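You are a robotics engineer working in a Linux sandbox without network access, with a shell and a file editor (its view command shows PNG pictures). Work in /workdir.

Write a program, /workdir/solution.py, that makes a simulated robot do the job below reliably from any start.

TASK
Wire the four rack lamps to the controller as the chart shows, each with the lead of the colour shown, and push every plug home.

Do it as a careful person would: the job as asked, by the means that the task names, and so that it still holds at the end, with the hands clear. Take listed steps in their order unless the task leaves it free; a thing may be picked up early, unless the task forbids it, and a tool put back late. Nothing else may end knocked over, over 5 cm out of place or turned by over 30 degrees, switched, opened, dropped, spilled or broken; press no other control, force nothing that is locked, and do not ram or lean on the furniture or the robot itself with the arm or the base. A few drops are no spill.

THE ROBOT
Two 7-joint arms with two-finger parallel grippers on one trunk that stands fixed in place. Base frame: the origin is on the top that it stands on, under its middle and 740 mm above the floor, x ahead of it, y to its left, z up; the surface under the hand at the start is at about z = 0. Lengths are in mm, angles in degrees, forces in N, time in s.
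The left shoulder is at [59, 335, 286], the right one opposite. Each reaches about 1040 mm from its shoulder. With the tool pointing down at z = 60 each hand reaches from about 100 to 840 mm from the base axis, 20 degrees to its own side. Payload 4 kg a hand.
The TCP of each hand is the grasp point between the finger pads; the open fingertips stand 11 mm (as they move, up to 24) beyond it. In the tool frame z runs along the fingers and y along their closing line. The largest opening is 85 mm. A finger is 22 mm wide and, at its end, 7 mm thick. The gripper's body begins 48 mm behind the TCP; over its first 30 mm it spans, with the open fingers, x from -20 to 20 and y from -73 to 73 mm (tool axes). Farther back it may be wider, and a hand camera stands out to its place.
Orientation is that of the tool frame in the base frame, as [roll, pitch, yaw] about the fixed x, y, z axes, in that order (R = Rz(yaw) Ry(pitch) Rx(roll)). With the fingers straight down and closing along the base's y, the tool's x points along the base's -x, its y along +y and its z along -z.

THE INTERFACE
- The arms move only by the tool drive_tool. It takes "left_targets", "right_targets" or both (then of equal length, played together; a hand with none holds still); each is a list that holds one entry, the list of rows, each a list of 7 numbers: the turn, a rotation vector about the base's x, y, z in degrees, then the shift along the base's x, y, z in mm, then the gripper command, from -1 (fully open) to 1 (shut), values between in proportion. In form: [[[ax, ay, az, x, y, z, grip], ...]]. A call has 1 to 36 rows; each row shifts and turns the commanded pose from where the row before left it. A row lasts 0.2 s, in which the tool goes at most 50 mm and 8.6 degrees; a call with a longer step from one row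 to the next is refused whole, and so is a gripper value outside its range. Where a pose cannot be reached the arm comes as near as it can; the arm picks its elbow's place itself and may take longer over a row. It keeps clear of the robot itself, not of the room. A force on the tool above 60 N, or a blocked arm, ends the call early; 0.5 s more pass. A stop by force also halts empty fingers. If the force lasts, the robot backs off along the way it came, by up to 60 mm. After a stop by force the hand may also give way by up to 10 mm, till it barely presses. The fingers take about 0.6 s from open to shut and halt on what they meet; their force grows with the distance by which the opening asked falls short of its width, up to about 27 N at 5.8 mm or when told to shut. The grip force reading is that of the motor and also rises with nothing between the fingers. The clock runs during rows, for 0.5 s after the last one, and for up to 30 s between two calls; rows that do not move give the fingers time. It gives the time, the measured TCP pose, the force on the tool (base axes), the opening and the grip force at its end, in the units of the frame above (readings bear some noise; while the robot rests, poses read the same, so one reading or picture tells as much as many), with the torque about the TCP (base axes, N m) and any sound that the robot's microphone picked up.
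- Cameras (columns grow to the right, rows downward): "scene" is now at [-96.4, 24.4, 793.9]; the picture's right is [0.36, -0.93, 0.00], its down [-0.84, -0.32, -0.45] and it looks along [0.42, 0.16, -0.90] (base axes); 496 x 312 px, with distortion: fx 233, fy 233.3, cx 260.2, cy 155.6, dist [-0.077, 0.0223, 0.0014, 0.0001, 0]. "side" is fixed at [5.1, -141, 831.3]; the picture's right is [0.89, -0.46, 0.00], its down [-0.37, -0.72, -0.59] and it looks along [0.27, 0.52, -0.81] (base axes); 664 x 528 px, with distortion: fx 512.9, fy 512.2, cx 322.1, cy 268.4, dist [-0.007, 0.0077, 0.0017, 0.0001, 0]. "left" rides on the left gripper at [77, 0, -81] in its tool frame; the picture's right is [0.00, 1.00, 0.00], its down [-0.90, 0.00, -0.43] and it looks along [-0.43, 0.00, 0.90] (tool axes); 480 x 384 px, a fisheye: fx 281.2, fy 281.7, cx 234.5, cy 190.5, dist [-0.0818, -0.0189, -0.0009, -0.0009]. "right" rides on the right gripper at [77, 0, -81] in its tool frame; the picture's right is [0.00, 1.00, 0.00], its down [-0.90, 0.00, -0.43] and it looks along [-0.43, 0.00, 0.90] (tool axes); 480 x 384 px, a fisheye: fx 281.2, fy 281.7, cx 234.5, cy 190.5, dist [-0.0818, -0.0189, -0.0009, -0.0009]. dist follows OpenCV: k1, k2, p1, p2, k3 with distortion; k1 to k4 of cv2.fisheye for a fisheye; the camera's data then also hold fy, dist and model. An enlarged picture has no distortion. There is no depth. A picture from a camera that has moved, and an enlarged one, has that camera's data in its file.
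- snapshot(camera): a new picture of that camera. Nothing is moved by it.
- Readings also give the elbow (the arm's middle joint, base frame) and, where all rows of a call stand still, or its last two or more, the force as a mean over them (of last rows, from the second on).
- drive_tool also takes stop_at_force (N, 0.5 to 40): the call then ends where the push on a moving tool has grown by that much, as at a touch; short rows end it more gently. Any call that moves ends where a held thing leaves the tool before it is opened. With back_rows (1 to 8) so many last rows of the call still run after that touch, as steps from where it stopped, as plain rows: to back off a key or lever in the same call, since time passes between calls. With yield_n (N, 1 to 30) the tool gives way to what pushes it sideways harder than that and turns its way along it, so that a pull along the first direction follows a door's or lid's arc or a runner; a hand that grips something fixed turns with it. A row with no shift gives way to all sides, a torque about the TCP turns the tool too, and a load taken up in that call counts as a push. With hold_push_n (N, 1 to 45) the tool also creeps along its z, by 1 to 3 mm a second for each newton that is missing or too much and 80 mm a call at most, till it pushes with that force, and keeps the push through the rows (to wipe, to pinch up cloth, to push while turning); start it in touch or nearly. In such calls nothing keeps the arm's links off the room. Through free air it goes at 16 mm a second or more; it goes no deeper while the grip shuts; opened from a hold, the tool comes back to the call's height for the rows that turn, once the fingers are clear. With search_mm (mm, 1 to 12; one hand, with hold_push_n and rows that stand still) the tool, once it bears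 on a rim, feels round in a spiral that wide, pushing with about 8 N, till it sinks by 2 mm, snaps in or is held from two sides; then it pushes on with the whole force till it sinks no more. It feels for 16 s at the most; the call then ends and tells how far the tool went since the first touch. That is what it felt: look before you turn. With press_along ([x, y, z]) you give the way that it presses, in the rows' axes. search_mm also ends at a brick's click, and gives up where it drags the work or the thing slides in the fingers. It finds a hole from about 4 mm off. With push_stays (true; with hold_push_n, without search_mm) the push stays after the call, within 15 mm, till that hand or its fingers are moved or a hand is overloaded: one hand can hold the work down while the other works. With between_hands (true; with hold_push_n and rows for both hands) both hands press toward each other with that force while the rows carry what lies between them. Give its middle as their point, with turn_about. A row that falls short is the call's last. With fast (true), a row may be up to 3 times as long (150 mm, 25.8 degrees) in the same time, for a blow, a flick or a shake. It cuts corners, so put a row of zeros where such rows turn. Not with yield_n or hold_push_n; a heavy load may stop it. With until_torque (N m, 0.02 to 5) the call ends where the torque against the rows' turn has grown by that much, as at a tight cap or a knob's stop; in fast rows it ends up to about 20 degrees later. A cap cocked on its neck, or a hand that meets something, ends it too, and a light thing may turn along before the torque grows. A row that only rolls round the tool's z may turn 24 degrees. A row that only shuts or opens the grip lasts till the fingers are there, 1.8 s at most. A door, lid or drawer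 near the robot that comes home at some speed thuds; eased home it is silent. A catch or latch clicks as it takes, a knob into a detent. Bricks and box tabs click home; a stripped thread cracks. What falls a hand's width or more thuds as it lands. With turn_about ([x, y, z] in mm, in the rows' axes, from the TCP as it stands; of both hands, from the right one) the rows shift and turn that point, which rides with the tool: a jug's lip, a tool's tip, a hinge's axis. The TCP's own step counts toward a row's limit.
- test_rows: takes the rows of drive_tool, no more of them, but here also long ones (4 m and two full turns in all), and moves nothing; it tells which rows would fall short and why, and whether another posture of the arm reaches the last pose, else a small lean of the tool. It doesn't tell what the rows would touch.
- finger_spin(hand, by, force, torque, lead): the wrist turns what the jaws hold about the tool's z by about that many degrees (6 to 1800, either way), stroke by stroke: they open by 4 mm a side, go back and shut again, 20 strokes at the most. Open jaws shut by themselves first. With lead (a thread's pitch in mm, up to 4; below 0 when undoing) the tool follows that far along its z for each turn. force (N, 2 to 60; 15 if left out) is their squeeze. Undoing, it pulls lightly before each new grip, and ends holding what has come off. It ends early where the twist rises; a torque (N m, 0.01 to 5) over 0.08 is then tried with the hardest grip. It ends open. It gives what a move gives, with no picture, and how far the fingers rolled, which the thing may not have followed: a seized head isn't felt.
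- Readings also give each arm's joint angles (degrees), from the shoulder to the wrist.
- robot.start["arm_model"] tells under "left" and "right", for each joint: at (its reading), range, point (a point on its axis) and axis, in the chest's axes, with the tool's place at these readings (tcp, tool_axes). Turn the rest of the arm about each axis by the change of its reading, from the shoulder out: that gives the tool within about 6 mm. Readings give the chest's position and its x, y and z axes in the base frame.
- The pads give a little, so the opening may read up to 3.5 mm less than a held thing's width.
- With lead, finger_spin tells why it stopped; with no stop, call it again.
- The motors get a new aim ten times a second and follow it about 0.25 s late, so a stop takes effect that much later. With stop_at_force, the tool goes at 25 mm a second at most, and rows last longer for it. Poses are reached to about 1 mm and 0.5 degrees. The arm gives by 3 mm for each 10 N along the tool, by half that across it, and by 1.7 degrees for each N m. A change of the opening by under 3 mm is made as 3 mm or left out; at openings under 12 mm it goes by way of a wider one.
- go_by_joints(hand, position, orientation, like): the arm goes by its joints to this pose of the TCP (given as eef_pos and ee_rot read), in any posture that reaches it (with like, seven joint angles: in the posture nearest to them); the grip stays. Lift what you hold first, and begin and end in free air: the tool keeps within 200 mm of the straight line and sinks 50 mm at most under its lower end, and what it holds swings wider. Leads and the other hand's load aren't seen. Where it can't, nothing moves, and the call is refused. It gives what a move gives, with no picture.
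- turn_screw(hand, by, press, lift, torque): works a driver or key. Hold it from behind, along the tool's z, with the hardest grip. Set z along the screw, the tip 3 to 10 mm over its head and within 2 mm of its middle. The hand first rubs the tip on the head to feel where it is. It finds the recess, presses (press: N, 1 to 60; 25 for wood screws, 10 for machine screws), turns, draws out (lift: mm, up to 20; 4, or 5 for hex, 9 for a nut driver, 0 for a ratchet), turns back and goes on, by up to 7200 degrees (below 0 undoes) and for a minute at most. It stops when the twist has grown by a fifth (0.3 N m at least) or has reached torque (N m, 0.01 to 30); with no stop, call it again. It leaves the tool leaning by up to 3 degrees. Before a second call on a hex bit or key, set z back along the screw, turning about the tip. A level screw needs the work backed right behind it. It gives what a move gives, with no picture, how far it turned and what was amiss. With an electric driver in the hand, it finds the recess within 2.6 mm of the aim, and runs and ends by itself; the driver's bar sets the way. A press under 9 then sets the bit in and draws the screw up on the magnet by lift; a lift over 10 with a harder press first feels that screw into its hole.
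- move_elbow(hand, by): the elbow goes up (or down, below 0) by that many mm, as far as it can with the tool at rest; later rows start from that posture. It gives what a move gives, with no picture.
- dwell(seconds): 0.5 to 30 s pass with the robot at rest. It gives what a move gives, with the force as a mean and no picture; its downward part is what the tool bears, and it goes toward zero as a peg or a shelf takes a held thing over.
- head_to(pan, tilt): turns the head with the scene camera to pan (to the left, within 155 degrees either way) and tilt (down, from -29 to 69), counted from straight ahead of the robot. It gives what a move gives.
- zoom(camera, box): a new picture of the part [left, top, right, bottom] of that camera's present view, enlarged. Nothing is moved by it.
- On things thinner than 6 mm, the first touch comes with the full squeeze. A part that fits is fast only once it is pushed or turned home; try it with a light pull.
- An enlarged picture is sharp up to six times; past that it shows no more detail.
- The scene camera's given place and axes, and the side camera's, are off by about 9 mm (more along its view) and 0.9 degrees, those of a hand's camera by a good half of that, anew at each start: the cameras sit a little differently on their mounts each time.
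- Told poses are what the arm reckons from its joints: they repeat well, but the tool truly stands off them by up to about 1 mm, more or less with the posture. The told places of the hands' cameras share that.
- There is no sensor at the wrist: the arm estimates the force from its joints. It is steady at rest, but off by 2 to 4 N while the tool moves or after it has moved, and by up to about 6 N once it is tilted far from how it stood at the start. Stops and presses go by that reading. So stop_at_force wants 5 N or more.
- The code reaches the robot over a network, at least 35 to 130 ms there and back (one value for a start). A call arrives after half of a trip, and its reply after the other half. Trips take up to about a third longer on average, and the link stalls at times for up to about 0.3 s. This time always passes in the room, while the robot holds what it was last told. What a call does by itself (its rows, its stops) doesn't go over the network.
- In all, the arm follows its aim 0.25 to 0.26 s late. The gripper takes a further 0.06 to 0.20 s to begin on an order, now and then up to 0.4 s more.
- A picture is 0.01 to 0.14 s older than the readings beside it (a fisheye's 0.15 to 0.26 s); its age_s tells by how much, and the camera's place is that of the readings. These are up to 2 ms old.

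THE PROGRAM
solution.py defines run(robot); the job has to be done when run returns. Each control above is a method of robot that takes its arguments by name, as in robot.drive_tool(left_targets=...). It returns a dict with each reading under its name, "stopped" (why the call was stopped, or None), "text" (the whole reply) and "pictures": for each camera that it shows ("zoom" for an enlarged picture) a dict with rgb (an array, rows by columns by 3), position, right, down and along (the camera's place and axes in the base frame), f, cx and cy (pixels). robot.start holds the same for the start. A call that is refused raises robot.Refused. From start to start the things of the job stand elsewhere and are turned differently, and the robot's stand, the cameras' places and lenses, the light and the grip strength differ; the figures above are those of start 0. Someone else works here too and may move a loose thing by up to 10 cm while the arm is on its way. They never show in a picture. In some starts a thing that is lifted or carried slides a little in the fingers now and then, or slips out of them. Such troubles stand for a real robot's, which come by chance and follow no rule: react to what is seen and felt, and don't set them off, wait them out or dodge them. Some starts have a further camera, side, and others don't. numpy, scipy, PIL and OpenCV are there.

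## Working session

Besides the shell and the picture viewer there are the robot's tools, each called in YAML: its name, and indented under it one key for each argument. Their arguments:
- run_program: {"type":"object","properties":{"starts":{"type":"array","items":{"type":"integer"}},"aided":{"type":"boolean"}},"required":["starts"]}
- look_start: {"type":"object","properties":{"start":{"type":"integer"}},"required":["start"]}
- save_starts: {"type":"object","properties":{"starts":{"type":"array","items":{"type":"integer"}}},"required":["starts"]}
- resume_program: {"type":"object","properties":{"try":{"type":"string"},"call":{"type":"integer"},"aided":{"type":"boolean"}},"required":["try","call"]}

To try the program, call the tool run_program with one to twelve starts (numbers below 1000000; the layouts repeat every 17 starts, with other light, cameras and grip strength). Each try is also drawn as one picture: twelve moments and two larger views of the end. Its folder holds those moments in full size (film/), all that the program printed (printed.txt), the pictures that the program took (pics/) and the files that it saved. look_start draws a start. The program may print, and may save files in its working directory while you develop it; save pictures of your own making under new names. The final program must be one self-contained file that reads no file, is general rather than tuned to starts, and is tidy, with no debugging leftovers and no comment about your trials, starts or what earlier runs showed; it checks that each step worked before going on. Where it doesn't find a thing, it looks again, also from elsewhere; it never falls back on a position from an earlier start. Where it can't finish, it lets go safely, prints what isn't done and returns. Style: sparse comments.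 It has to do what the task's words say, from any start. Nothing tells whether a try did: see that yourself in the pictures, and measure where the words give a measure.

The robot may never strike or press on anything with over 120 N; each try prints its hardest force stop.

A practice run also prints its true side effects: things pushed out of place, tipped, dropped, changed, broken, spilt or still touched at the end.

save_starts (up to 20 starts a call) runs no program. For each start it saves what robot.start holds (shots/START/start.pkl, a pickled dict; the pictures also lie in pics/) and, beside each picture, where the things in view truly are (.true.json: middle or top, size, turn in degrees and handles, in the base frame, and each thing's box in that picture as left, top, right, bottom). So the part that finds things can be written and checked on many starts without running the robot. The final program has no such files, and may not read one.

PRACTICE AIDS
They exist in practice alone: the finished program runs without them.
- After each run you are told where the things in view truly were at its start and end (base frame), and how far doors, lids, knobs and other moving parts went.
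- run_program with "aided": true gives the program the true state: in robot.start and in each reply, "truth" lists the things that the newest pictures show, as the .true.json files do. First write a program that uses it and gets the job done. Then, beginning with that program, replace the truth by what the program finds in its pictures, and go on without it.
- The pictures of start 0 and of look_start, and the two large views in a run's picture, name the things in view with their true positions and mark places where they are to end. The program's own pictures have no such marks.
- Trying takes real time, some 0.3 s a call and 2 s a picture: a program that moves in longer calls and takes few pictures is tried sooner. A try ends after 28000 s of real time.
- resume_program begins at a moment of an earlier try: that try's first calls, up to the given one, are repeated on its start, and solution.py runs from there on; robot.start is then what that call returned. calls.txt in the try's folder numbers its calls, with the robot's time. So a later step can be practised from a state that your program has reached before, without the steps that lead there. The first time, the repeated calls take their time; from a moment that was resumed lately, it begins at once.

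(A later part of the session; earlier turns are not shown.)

View /workdir/v/m.png

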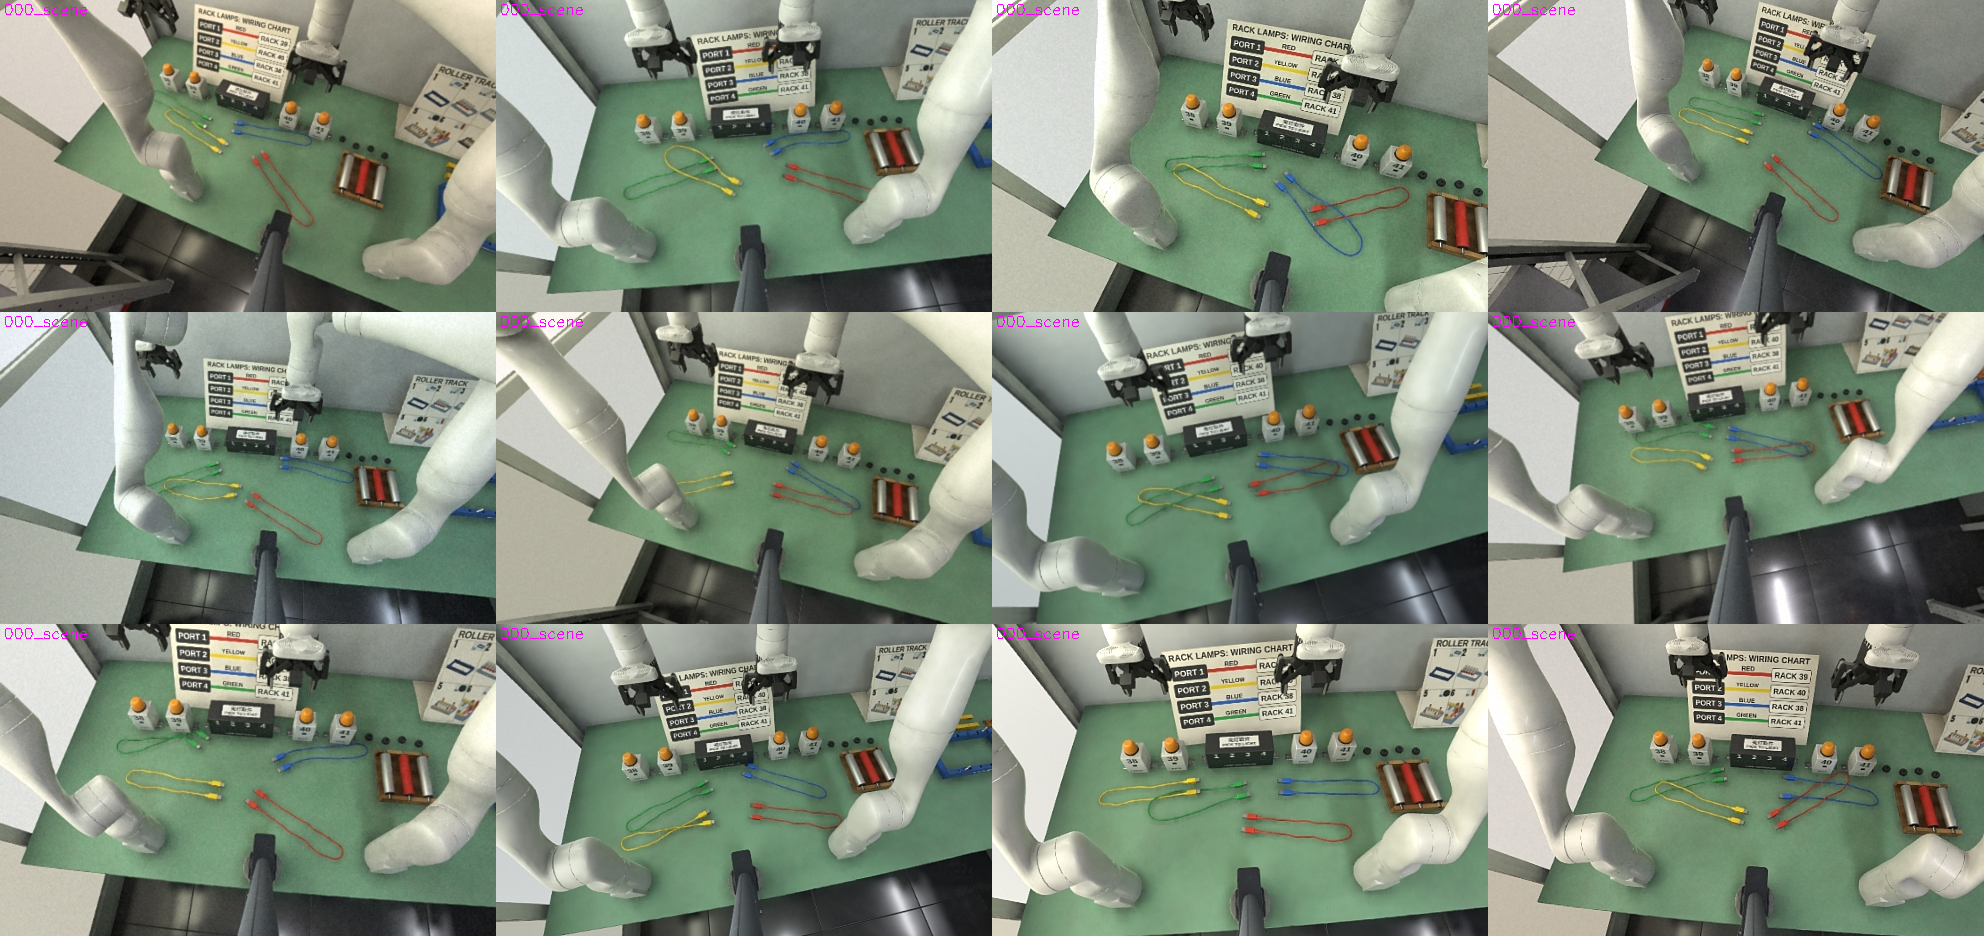

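```bash
mkdir -p /workdir/src; cd /workdir/src; cat > a_base.py <<'E'
"""Wires the rack lamps to the controller as the wiring chart shows.

Lengths are in mm, angles in degrees. A plug's frame lies in the middle of its body,
with x towards the nose and z up. A socket's frame lies in its mouth, with x inwards.
"""
import itertools
from dataclasses import dataclass

import cv2
import numpy as np
from scipy import ndimage, optimize
from scipy.spatial.transform import Rotation

UP = np.array([0.0, 0.0, 1.0])
FINGERS_DOWN = np.diag([-1.0, 1.0, -1.0])

# Sizes of the parts.
BODY = np.array([27.0, 15.0, 14.0])
BODY_ROUNDING = 2.0
NOSE = np.array([13.0, 12.0, 8.0])
RELIEF_LENGTH, RELIEF_RADII = 13.0, (5.3, 3.6)
CORD_RADIUS = 2.25
TIP = BODY[0] / 2 + NOSE[0]
MOUTH = np.array([13.0, 9.0])
SOCKET_HEIGHT = 44.0
DOME_HEIGHT = 105.0


class Trouble(Exception):
    """A step did not work."""


# ---------------------------------------------------------------- geometry

def unit(v):
    return v / np.linalg.norm(v, axis=-1, keepdims=True)


def wrap(angle):
    return (angle + 180.0) % 360.0 - 180.0


def turn(rotvec):
    return Rotation.from_rotvec(rotvec, degrees=True).as_matrix()


def rotvec(matrix):
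    return Rotation.from_matrix(matrix).as_rotvec(degrees=True)


def axes(heading, pitch=0.0, roll=0.0):
    """Frame whose x points along the heading, raised by pitch."""
    return Rotation.from_euler("ZYX", [heading, -pitch, roll], degrees=True).as_matrix()


def hand_axes(heading, tilt=0.0, lean=0.0):
    """Fingers down, camera behind; tilt swings the tips forward, lean to the left."""
    return axes(heading, 0.0, lean) @ axes(0.0, tilt) @ FINGERS_DOWN


def heading_of(v):
    return float(np.degrees(np.arctan2(v[1], v[0])))


@dataclass
class Pose:
    p: np.ndarray
    R: np.ndarray

    def __matmul__(self, other):
        return Pose(self.p + self.R @ other.p, self.R @ other.R)

    def inverse(self):
        return Pose(-self.R.T @ self.p, self.R.T)

    def to_world(self, points):
        return np.asarray(points, float) @ self.R.T + self.p

    def to_local(self, points):
        return (np.asarray(points, float) - self.p) @ self.R

    def shifted(self, d):
        return Pose(self.p + d, self.R)

    def at_height(self, z):
        return Pose(np.array([self.p[0], self.p[1], z]), self.R)

    @property
    def heading(self):
        return heading_of(self.R[:, 0])


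def between(start, targets, step=15.0, angle=4.0):
    """Evenly spaced poses along straight moves from start through the targets."""
    poses = []
    for target in targets:
        shift, spin = target.p - start.p, rotvec(target.R @ start.R.T)
        n = int(max(np.linalg.norm(shift) / step, np.linalg.norm(spin) / angle)) + 1
        poses += [Pose(start.p + shift * k / n, turn(spin * k / n) @ start.R) for k in range(1, n + 1)]
        start = target
    return poses


def box_distance(points, pose, half):
    d = np.abs(pose.to_local(points)) - half
    return np.linalg.norm(np.maximum(d, 0), axis=-1) + np.minimum(d.max(axis=-1), 0)


# ---------------------------------------------------------------- cameras

class View:
    """A picture with its camera, whose told place is corrected by the mount error."""

    def __init__(self, picture, error=np.zeros(6), pose=None):
        self.picture = picture
        self.rgb = picture["rgb"]
        told = np.column_stack([picture[k] for k in ("right", "down", "along")])
        self.told = pose or Pose(np.array(picture["position"], float), turn(rotvec(told)))
        self.pose = self.told @ Pose(error[:3], turn(error[3:]))
        self.focal = np.array([picture["f"], picture.get("fy", picture["f"])])
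        self.centre = np.array([picture["cx"], picture["cy"]])
        self.size = np.array(self.rgb.shape[1::-1])

    def project(self, points):
        c = self.pose.to_local(points)
        xy = c[..., :2] / np.maximum(c[..., 2:], 1e-3)
        r = np.maximum(np.linalg.norm(xy, axis=-1, keepdims=True), 1e-9)
        k = self.picture.get("dist")
        if self.picture.get("model") == "fisheye":
            t = np.minimum(np.arctan(r), 1.3)
            xy = xy / r * t * (1 + k[0] * t ** 2 + k[1] * t ** 4 + k[2] * t ** 6 + k[3] * t ** 8)
        elif k is not None:
            xy = xy * (1 + k[0] * r ** 2 + k[1] * r ** 4 + k[4] * r ** 6)
        return xy * self.focal + self.centre

    def rays(self, pixels):
        xy = (np.asarray(pixels, float) - self.centre) / self.focal
        k = self.picture.get("dist")
        if k is not None:
            undo = cv2.fisheye.undistortPoints if self.picture["model"] == "fisheye" else cv2.undistortPoints
            xy = undo(xy.reshape(-1, 1, 2), np.eye(3), np.asarray(k, float)).reshape(xy.shape)
        return unit(np.concatenate([xy, np.ones_like(xy[..., :1])], axis=-1)) @ self.pose.R.T

    def at_height(self, pixels, z):
        d = self.rays(pixels)
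        return self.pose.p + d * (z - self.pose.p[2]) / np.minimum(d[..., 2:], -1e-6)

    def sees(self, points, margin=0.0):
        uv = self.project(points)
        return np.all((uv >= margin) & (uv <= self.size - 1 - margin), axis=-1)

    def sample(self, image, points):
        uv = np.clip(self.project(points), -10, 3000).astype(np.float32)
        return cv2.remap(image, uv[..., 0], uv[..., 1], cv2.INTER_LINEAR)

    def box_round(self, points, margin=0.0):
        """The square part of the picture that holds the points."""
        uv = np.clip(self.project(points), 0, self.size - 1)
        low, high = uv.min(axis=0), uv.max(axis=0)
        half = np.minimum(max((high - low).max() / 2 + margin, 40.0), (self.size - 1) / 2)
        middle = np.clip((low + high) / 2, half, self.size - 1 - half)
        return [float(v) for v in (*(middle - half), *(middle + half))]


E
cat > b_arm.py <<'E'
# ---------------------------------------------------------------- arms

def fingertip(gap):
    """How far the fingertips stand beyond the TCP."""
    return np.sqrt(57.5 ** 2 - (gap / 2 - 5.7) ** 2) - 33.0


def hand_outline(gap):
    """Points on the outside of the hand, in the tool frame."""
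    tip, inner = fingertip(gap), gap / 2
    profile = np.array([(11, inner + 7.5, tip), (11, inner + 7.5, tip - 13), (11, inner + 14, tip - 19),
                        (12, inner + 17, tip - 34), (19, inner + 32, tip - 48), (20, 67, -60), (22, 67, -80)])
    along = np.linspace(0, len(profile) - 1, 19)
    profile = np.column_stack([np.interp(along, range(len(profile)), c) for c in profile.T])
    points = [profile * [sx, sy, 1] for sx in (-1, 0, 1) for sy in (-1, 1)]
    points += [[(sx * 11, sy * inner, tip) for sx in (-1, 0, 1) for sy in (-1, 1)]]
    points += [[(sx * 20, sy * 15, z) for sx in (-1, 1) for sy in (-1, 0, 1) for z in (-25, -45, -65)]]
    ring = np.radians(np.arange(0, 360, 30))
    points += [np.column_stack([r * np.cos(ring), r * np.sin(ring), np.full(12, z)])
               for r, z in ((42, -78), (62, -100), (62, -130), (50, -180), (50, -240), (55, -310))]
    points += [np.array(list(itertools.product((62, 83, 104), (-17, 0, 17), (-73, -112))))]
    return np.vstack(points).astype(float)


class Kinematics:
    """The arm's joints, for many postures at once."""

    def __init__(self, model, chest):
        self.zero = np.array(model["at"], float)
        self.limits = np.array(model["range"], float)
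        self.points = chest.to_world(model["point"])
        self.axes = unit(np.array(model["axis"])) @ chest.R.T
        self.tool = chest @ Pose(np.array(model["tcp"]), turn(rotvec(np.array(model["tool_axes"]).T)))
        self.shoulder = self.points[1]
        self.cross = np.array([np.cross(np.eye(3), a) for a in self.axes])

    def forward(self, q):
        R, t = np.tile(np.eye(3), (len(q), 1, 1)), np.zeros((len(q), 3))
        points, spins = [], []
        for angle, point, axis, K in zip(np.radians(q - self.zero).T, self.points, self.axes, self.cross):
            points.append(R @ point + t)
            spins.append(R @ axis)
            a = angle[:, None, None]
            R = R @ (np.eye(3) + np.sin(a) * K + (1 - np.cos(a)) * (K @ K))
            t = points[-1] - R @ point
        return R @ self.tool.p + t, R @ self.tool.R, np.stack(points, 1), np.stack(spins, 1)

    def step(self, q, pose):
        """One least-motion step towards the pose, which is how the arm itself follows rows."""
        p, R, points, spins = self.forward(q)
        J = np.concatenate([np.cross(spins, p[:, None] - points) / 300, spins], axis=2)
        error = np.hstack([(pose.p - p) / 300, np.radians(rotvec(pose.R @ R.transpose(0, 2, 1)))])
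        dq = np.degrees(J @ np.linalg.solve(J.transpose(0, 2, 1) @ J + 1e-4 * np.eye(6), error[..., None]))[..., 0]
        dq /= np.maximum(np.abs(dq).max(axis=1, keepdims=True) / 25, 1)
        return q + dq, 300 * np.linalg.norm(error, axis=1)

    def postures(self, pose, count=120):
        low, high = np.array([[-90, 5, -70, 50, -180, -90, -180], [90, 60, 70, 135, 180, 90, 180]])
        q = np.random.default_rng(0).uniform(low, high, (count, 7))
        for _ in range(24):
            q, miss = self.step(q, pose)
        q = wrap(q)
        return q[(miss < 0.5) & np.all((q > self.limits[:, 0]) & (q < self.limits[:, 1]), axis=1)]

    def strain(self, q, left_bound):
        """Cost of postures: near a joint's end, or with the elbow low, far out or near the head's pole."""
        margin = np.minimum(q - self.limits[:, 0], self.limits[:, 1] - q)
        margin[:, 3] = np.minimum(2.5 * (self.limits[3, 1] - q[:, 3]), q[:, 3] - 12)
        elbow = self.forward(q)[2][:, 3]
        pole = np.hypot(np.maximum(elbow[:, 0], 0), elbow[:, 1])
        room = np.stack([elbow[:, 2] - 400, left_bound - 70 - elbow[:, 1], elbow[:, 1] + 600,
                         elbow[:, 0] + 40, pole - 130], axis=1) / 3
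        margin = np.hstack([margin, room])
        return (np.maximum(22 - margin, 0) ** 2).sum(axis=1) / 60 + 1000 * (margin < 4).any(axis=1)

    def follow(self, q, poses, left_bound):
        """Postures after following the poses, and the cost of the way."""
        worst, travel = self.strain(q, left_bound), np.zeros(len(q))
        for pose in poses:
            before = q
            q = self.step(self.step(q, pose)[0], pose)[0]
            q, miss = self.step(q, pose)
            swing = np.abs(q - before).max(axis=1)
            worst = np.maximum(worst, self.strain(q, left_bound) + 1000 * (miss > 1) + np.maximum(swing - 9, 0))
            travel += swing
        return q, worst + travel / 200


class Room:
    """What the hands keep clear of."""

    def __init__(self):
        self.boxes = []
        self.front = 380.0
        self.left_bound = 550.0

    def clearance(self, points, boxes=()):
        """Least distance to the fixed things, over the last axis of points."""
        back = np.maximum(self.front + 95 + 0.55 * points[..., 2] - points[..., 0], points[..., 2] - 290)
        distances = [back, self.left_bound + 20 - points[..., 1]]
        distances += [box_distance(points, *box) for box in (*self.boxes, *boxes)]
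        return np.min(distances, axis=0).min(axis=-1)


class Arm:
    def __init__(self, link, room, side):
        self.link, self.room, self.side = link, room, side
        start = link.state
        chest = Pose(np.array(start["chest position"], float), np.array(start["chest axes"], float).T)
        self.kinematics = Kinematics(start["arm_model"][side], chest)
        self.aim = self.pose
        self.opening = self.gap
        self.lens = start["pictures"][side]
        self.mount = self.pose.inverse() @ View(self.lens).pose
        self.mount_error = np.zeros(6)

    @property
    def pose(self):
        state = self.link.state
        return Pose(np.array(state[self.side + "_eef_pos"], float),
                    Rotation.from_euler("xyz", state[self.side + "_ee_rot"], degrees=True).as_matrix())

    @property
    def joints(self):
        return np.array(self.link.state[self.side + "_joint angles"], float)

    @property
    def gap(self):
        return self.link.state[self.side + "_finger_gap"]

    @property
    def force(self):
        return np.array(self.link.state[self.side + "_force"], float)

    def play(self, poses, rest=0, **options):
        """Drives through the poses, one a row. Tells whether the rows ran to their end."""
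        grip = float(np.clip(1 - self.opening / 42.5, -1, 1))
        poses = list(poses) + [poses[-1] if poses else self.aim] * rest
        for first in range(0, len(poses), 36):
            rows = []
            for pose in poses[first:first + 36]:
                rows.append([*map(float, rotvec(pose.R @ self.aim.R.T)), *map(float, pose.p - self.aim.p), grip])
                self.aim = pose
            reply = self.link.call("drive_tool", **{self.side + "_targets": [rows]}, **options)
            if reply["stopped"] or "out of reach" in reply["text"]:
                self.aim = self.pose
                return False
        return True

    def move(self, *targets, step=35.0, rest=0, **options):
        return self.play(between(self.aim, targets, step, 7.0), rest, **options)

    def go(self, *targets, **options):
        if not self.move(*targets, **options):
            raise Trouble(f"the {self.side} hand did not get where it was going")

    def set_gap(self, gap):
        self.opening = gap
        self.play([], rest=2)

    def way_cost(self, targets):
        """Cost of following the targets from the present posture."""
        poses = between(self.aim, targets, 25.0, 6.0)
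        return float(self.kinematics.follow(self.joints[None], poses, self.room.left_bound)[1][0])

    def best_postures(self, targets):
        """Postures at the first target with the cost of going on through the others."""
        q = self.kinematics.postures(targets[0])
        q = q[self.kinematics.strain(q, self.room.left_bound) < 500]
        if not len(q):
            return q, np.zeros(0)
        return q, self.kinematics.follow(q, between(targets[0], targets[1:], 25.0, 6.0), self.room.left_bound)[1]

    def swing_is_clear(self, q):
        way = self.joints + np.linspace(0, 1, 24)[:, None] * (q - self.joints)
        p, R, joints, _ = self.kinematics.forward(way)
        points = np.einsum("nij,kj->nki", R, hand_outline(self.gap)) + p[:, None]
        low = min(points[0, :, 2].min(), points[-1, :, 2].min(), 150.0) - 25
        clear = self.room.clearance(points)
        elbow = joints[:, 3]
        return (points[..., 2].min() > low and clear.min() > min(clear[0], clear[-1], 40.0) - 10
                and elbow[:, 1].max() < max(self.room.left_bound - 70, elbow[0, 1] + 5) and elbow[:, 2].min() > 400)

    def travel(self, targets):
        """Goes to the first target, in free air, in a posture that suits the later ones."""
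        direct = self.way_cost(targets)
        q, cost = self.best_postures(targets)
        cost = cost + np.abs(q - self.joints).max(axis=1, initial=0) / 150
        for k in np.argsort(cost)[:25]:
            if cost[k] > min(direct - 1.5, 500):
                break
            if self.swing_is_clear(q[k]) and self.swing(targets[0], q[k]):
                return
        if direct > 500 and self.way_cost(targets[:1]) > 500:
            raise Trouble(f"the {self.side} hand finds no way")
        self.go(targets[0])

    def swing(self, pose, q):
        angles = Rotation.from_matrix(pose.R).as_euler("xyz", degrees=True)
        try:
            reply = self.link.call("go_by_joints", hand=self.side, position=pose.p.tolist(),
                                   orientation=angles.tolist(), like=q.tolist())
        except self.link.refused:
            return False
        arrived = not reply["stopped"] and np.linalg.norm(self.pose.p - pose.p) < 4
        self.aim = pose if arrived else self.pose
        if not arrived:
            raise Trouble(f"the {self.side} arm was stopped on its way")
        return True

    def whole_view(self):
        return View(self.link.call("snapshot", camera=self.side)["pictures"][self.side], self.mount_error)

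    def look(self, points, margin=5.0):
        """An enlarged picture of the points."""
        box = View(self.lens, self.mount_error, self.pose @ self.mount).box_round(points, margin)
        return View(self.link.call("zoom", camera=self.side, box=box)["pictures"]["zoom"], self.mount_error)


class Link:
    """The robot, its newest readings and what it has heard."""

    def __init__(self, robot):
        self.robot, self.refused = robot, robot.Refused
        self.state = dict(robot.start)
        self.heard = []

    def call(self, name, **arguments):
        reply = getattr(self.robot, name)(**arguments)
        self.state.update(reply)
        self.heard += [line for line in reply["text"].splitlines() if line.startswith("heard")]
        return reply


E
cat > z_dev.py <<'E'

# ---- DEV
import pickle as _pk, time as _tm, os as _os
_call = Link.call
_LOG = []
def _dev_call(self, name, **a):
    t = _tm.time()
    try:
        r = _call(self, name, **a)
    except Exception as e:
        print('   REFUSED', name, str(e)[:200]); raise
    n = len(_LOG) + 1
    _LOG.append(name)
    if name in ('drive_tool', 'go_by_joints'):
        h = a.get('hand') or ('left' if 'left_targets' in a else 'right')
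        extra = [l[:150] for l in r['text'].split('\n') if not l.startswith(('left_', 'right_', 'chest', 'head', 'clock')) and 'allow a turn' not in l]
        print('   #%d %s %s t=%.0f' % (n, name[:5], h[0], r['clock']), r[h + '_eef_pos'], [round(v) for v in r[h + '_ee_rot']], 'F', r[h + '_force'], 'gap', r[h + '_finger_gap'], 'q', [round(v) for v in r[h + '_joint angles']], extra or '', '%.1fs' % (_tm.time() - t))
    elif r.get('pictures'):
        for c, p in r['pictures'].items():
            with open('p%03d.pkl' % n, 'wb') as f:
                q = dict(p); q['rgb'] = cv2.imencode('.png', p['rgb'][..., ::-1])[1]
                _pk.dump(dict(picture=q, camera=a.get('camera'), truth=r.get('truth'), state={k: v for k, v in self.state.items() if k not in ('pictures', 'text', 'truth')}, extra=_EXTRA()), f)
        print('   #%d %s %s' % (n, name, a.get('camera')), '%.1fs' % (_tm.time() - t))
    return r
_EXTRA = lambda: None
Link.call = _dev_call
E
cat > x_survey.py <<'E'
def find_domes(view):
    hsv = cv2.cvtColor(view.rgb, cv2.COLOR_RGB2HSV_FULL).astype(float)
    mask = (hsv[..., 0] > 12) & (hsv[..., 0] < 32) & (hsv[..., 1] > 130) & (hsv[..., 2] > 90)
    mask = cv2.morphologyEx(mask.astype(np.uint8), cv2.MORPH_CLOSE, np.ones((3, 3)))
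    k = max(3, int(view.focal[0] / 850 * 14) | 1)
    mask = cv2.morphologyEx(mask, cv2.MORPH_OPEN, cv2.getStructuringElement(cv2.MORPH_ELLIPSE, (k, k)))
    _, _, stats, centres = cv2.connectedComponentsWithStats(mask)
    found = []
    for stat, centre in zip(stats[1:], centres[1:]):
        p = view.at_height(centre, DOME_HEIGHT)
        area = stat[4] * (view.pose.to_local(p)[2] / view.focal[0]) ** 2
        if 500 < area < 2600 and 300 < p[0] < 600:
            found.append(p)
    return found

def run(robot):
    link = Link(robot); room = Room()
    L, R = Arm(link, room, 'left'), Arm(link, room, 'right')
    d = find_domes(View(robot.start['pictures']['scene']))
    print(np.round(d))
    yc = np.mean([p[1] for p in d]); F = np.median([p[0] for p in d]) - 30
    room.left_bound = max(550, max(p[1] for p in d) + 230); room.front = F
    room.boxes = [(Pose(np.array([F + 40, yc, 0]), np.eye(3)), np.array([40, 360, 130]))]
    parkL = Pose(np.array([380, max(400, yc + 330), 340.]), hand_axes(-45))
    parkR = Pose(np.array([380, -400, 340.]), hand_axes(0))
    L.travel([parkL]); R.travel([parkR])
    link.call('head_to', pan=heading_of([400, yc]), tilt=56)
    sv = View(link.call('snapshot', camera='scene')['pictures']['scene'])
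    def sz(pts): link.call('zoom', camera='scene', box=sv.box_round(np.array(pts, float)))
    sz([[F + 100, yc + s * 330, 0] for s in (-1, 1)] + [[F + 290, yc + s * 330, 280] for s in (-1, 1)])
    sz([[x, yc + y, 0] for x in (60, F + 30) for y in (-560, 560)])
    sz([[x, yc + y, 0] for x in (60, F + 30) for y in (-50, 520)])
    sz([[x, yc + y, 0] for x in (60, F + 30) for y in (50, -520)])
    C = np.array([F, yc, 44.])
    for arm, park, s in ((L, parkL, 1), (R, parkR, -1)):
        for i, (S, hd, tilt, back, up, w) in enumerate([(C, 0, 10, 70, 130, 110), (C, 0, 0, 50, 80, 50), (C, 30, 0, 50, 80, 50), (C, -30, 0, 50, 80, 50), (C, -25 * s, 25, 40, 70, 50)] + [(p * [1, 1, 0] + [-30, 0, 44], 0, 5, 50, 90, 45) for p in d if (p[1] - yc) * s > 0]):
            T = Pose(S - axes(hd)[:, 0] * back + UP * up, hand_axes(hd, tilt))
            try:
                if i == 0 or arm.way_cost([T]) > 8:
                    if i: arm.go(arm.aim.at_height(220))
                    arm.travel([T.at_height(220), T])
                arm.go(T, rest=2)
                arm.look([S + [0, a * w, b * 35] for a in (-1, 1) for b in (-1, 1)], 0)
            except Trouble as e:
                print('TROUBLE', e)
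        arm.go(arm.aim.at_height(220)); arm.travel([park])
E
cd /workdir; cat src/a_base.py src/b_arm.py src/x_survey.py src/z_dev.py > solution.py
python3 - <<'E'
from solution import *; from tr import *
import time
np.set_printoptions(precision=0,suppress=True,linewidth=200)
for i in range(17):
    print(i,np.array(sorted(find_domes(View(start(i)['pictures']['scene'])),key=lambda p:p[1]))[:,:2].ravel())
class Rb: start=start(7); Refused=Exception
link=Link(Rb); L=Arm(link,Room(),'left'); print(L.mount, L.kinematics.forward(L.joints[None])[0])
t=time.time(); q,c=L.best_postures([Pose(np.array([330,57,220.]),hand_axes(-76)),Pose(np.array([330,57,27.]),hand_axes(-76)),Pose(np.array([380,-60,65.]),hand_axes(0))]); print(time.time()-t,len(q)); k=np.argsort(c)[:5]; print(q[k],c[k]*10,[L.swing_is_clear(x) for x in q[k]])
E
```

```text
0 [448. -12. 451. 112. 459. 525. 462. 651.]
1 [ 451. -325.  450. -200.  449.  207.  451.  332.]
2 [ 448. -333.  446. -206.  439.  202.  437.  324.]
3 [ 451. -275.  452. -149.  451.  263.  453.  388.]
4 [ 436. -226.  434. -102.  430.  304.  428.  427.]
5 [ 437. -226.  438. -103.  439.  300.  441.  423.]
6 [ 448. -214.  448.  -93.  447.  300.  448.  421.]
7 [ 458. -329.  456. -201.  456.  217.  456.  343.]
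8 [ 421. -317.  419. -195.  412.  202.  411.  321.]
9 [ 465. -331.  463. -201.  466.  221.  467.  349.]
10 [ 439. -268.  438. -144.  440.  263.  440.  387.]
11 [ 445. -221.  447.  -98.  455.  306.  459.  430.]
12 [ 446. -312.  446. -189.  445.  220.  445.  345.]
13 [ 422. -307.  425. -187.  438.  207.  443.  329.]
14 [ 457. -329.  457. -203.  456.  208.  456.  334.]
15 [ 447. -320.  447. -194.  446.  215.  446.  340.]
16 [ 464. -327.  460. -200.  457.  217.  457.  344.]
Pose(p=array([ 78.,   0., -82.]), R=array([[-0., -1., -0.],
       [ 1., -0.,  0.],
       [-0., -0.,  1.]])) [[427. 168. 343.]]
0.04697823524475098 64
[[  -1.   31.  -68.  104. -149.  -67.   -1.]
 [  -3.   35.  -74.  104. -144.  -70.   -6.]
 [  -4.   38.  -78.  104. -141.  -72.  -10.]
 [   2.   28.  -62.  104. -153.  -65.    3.]
 [  -4.   49.  -92.  104.   50.   82.  159.]] [ 4.  4.  4.  5. 11.] [np.True_, np.True_, np.True_, np.True_, np.True_]
```

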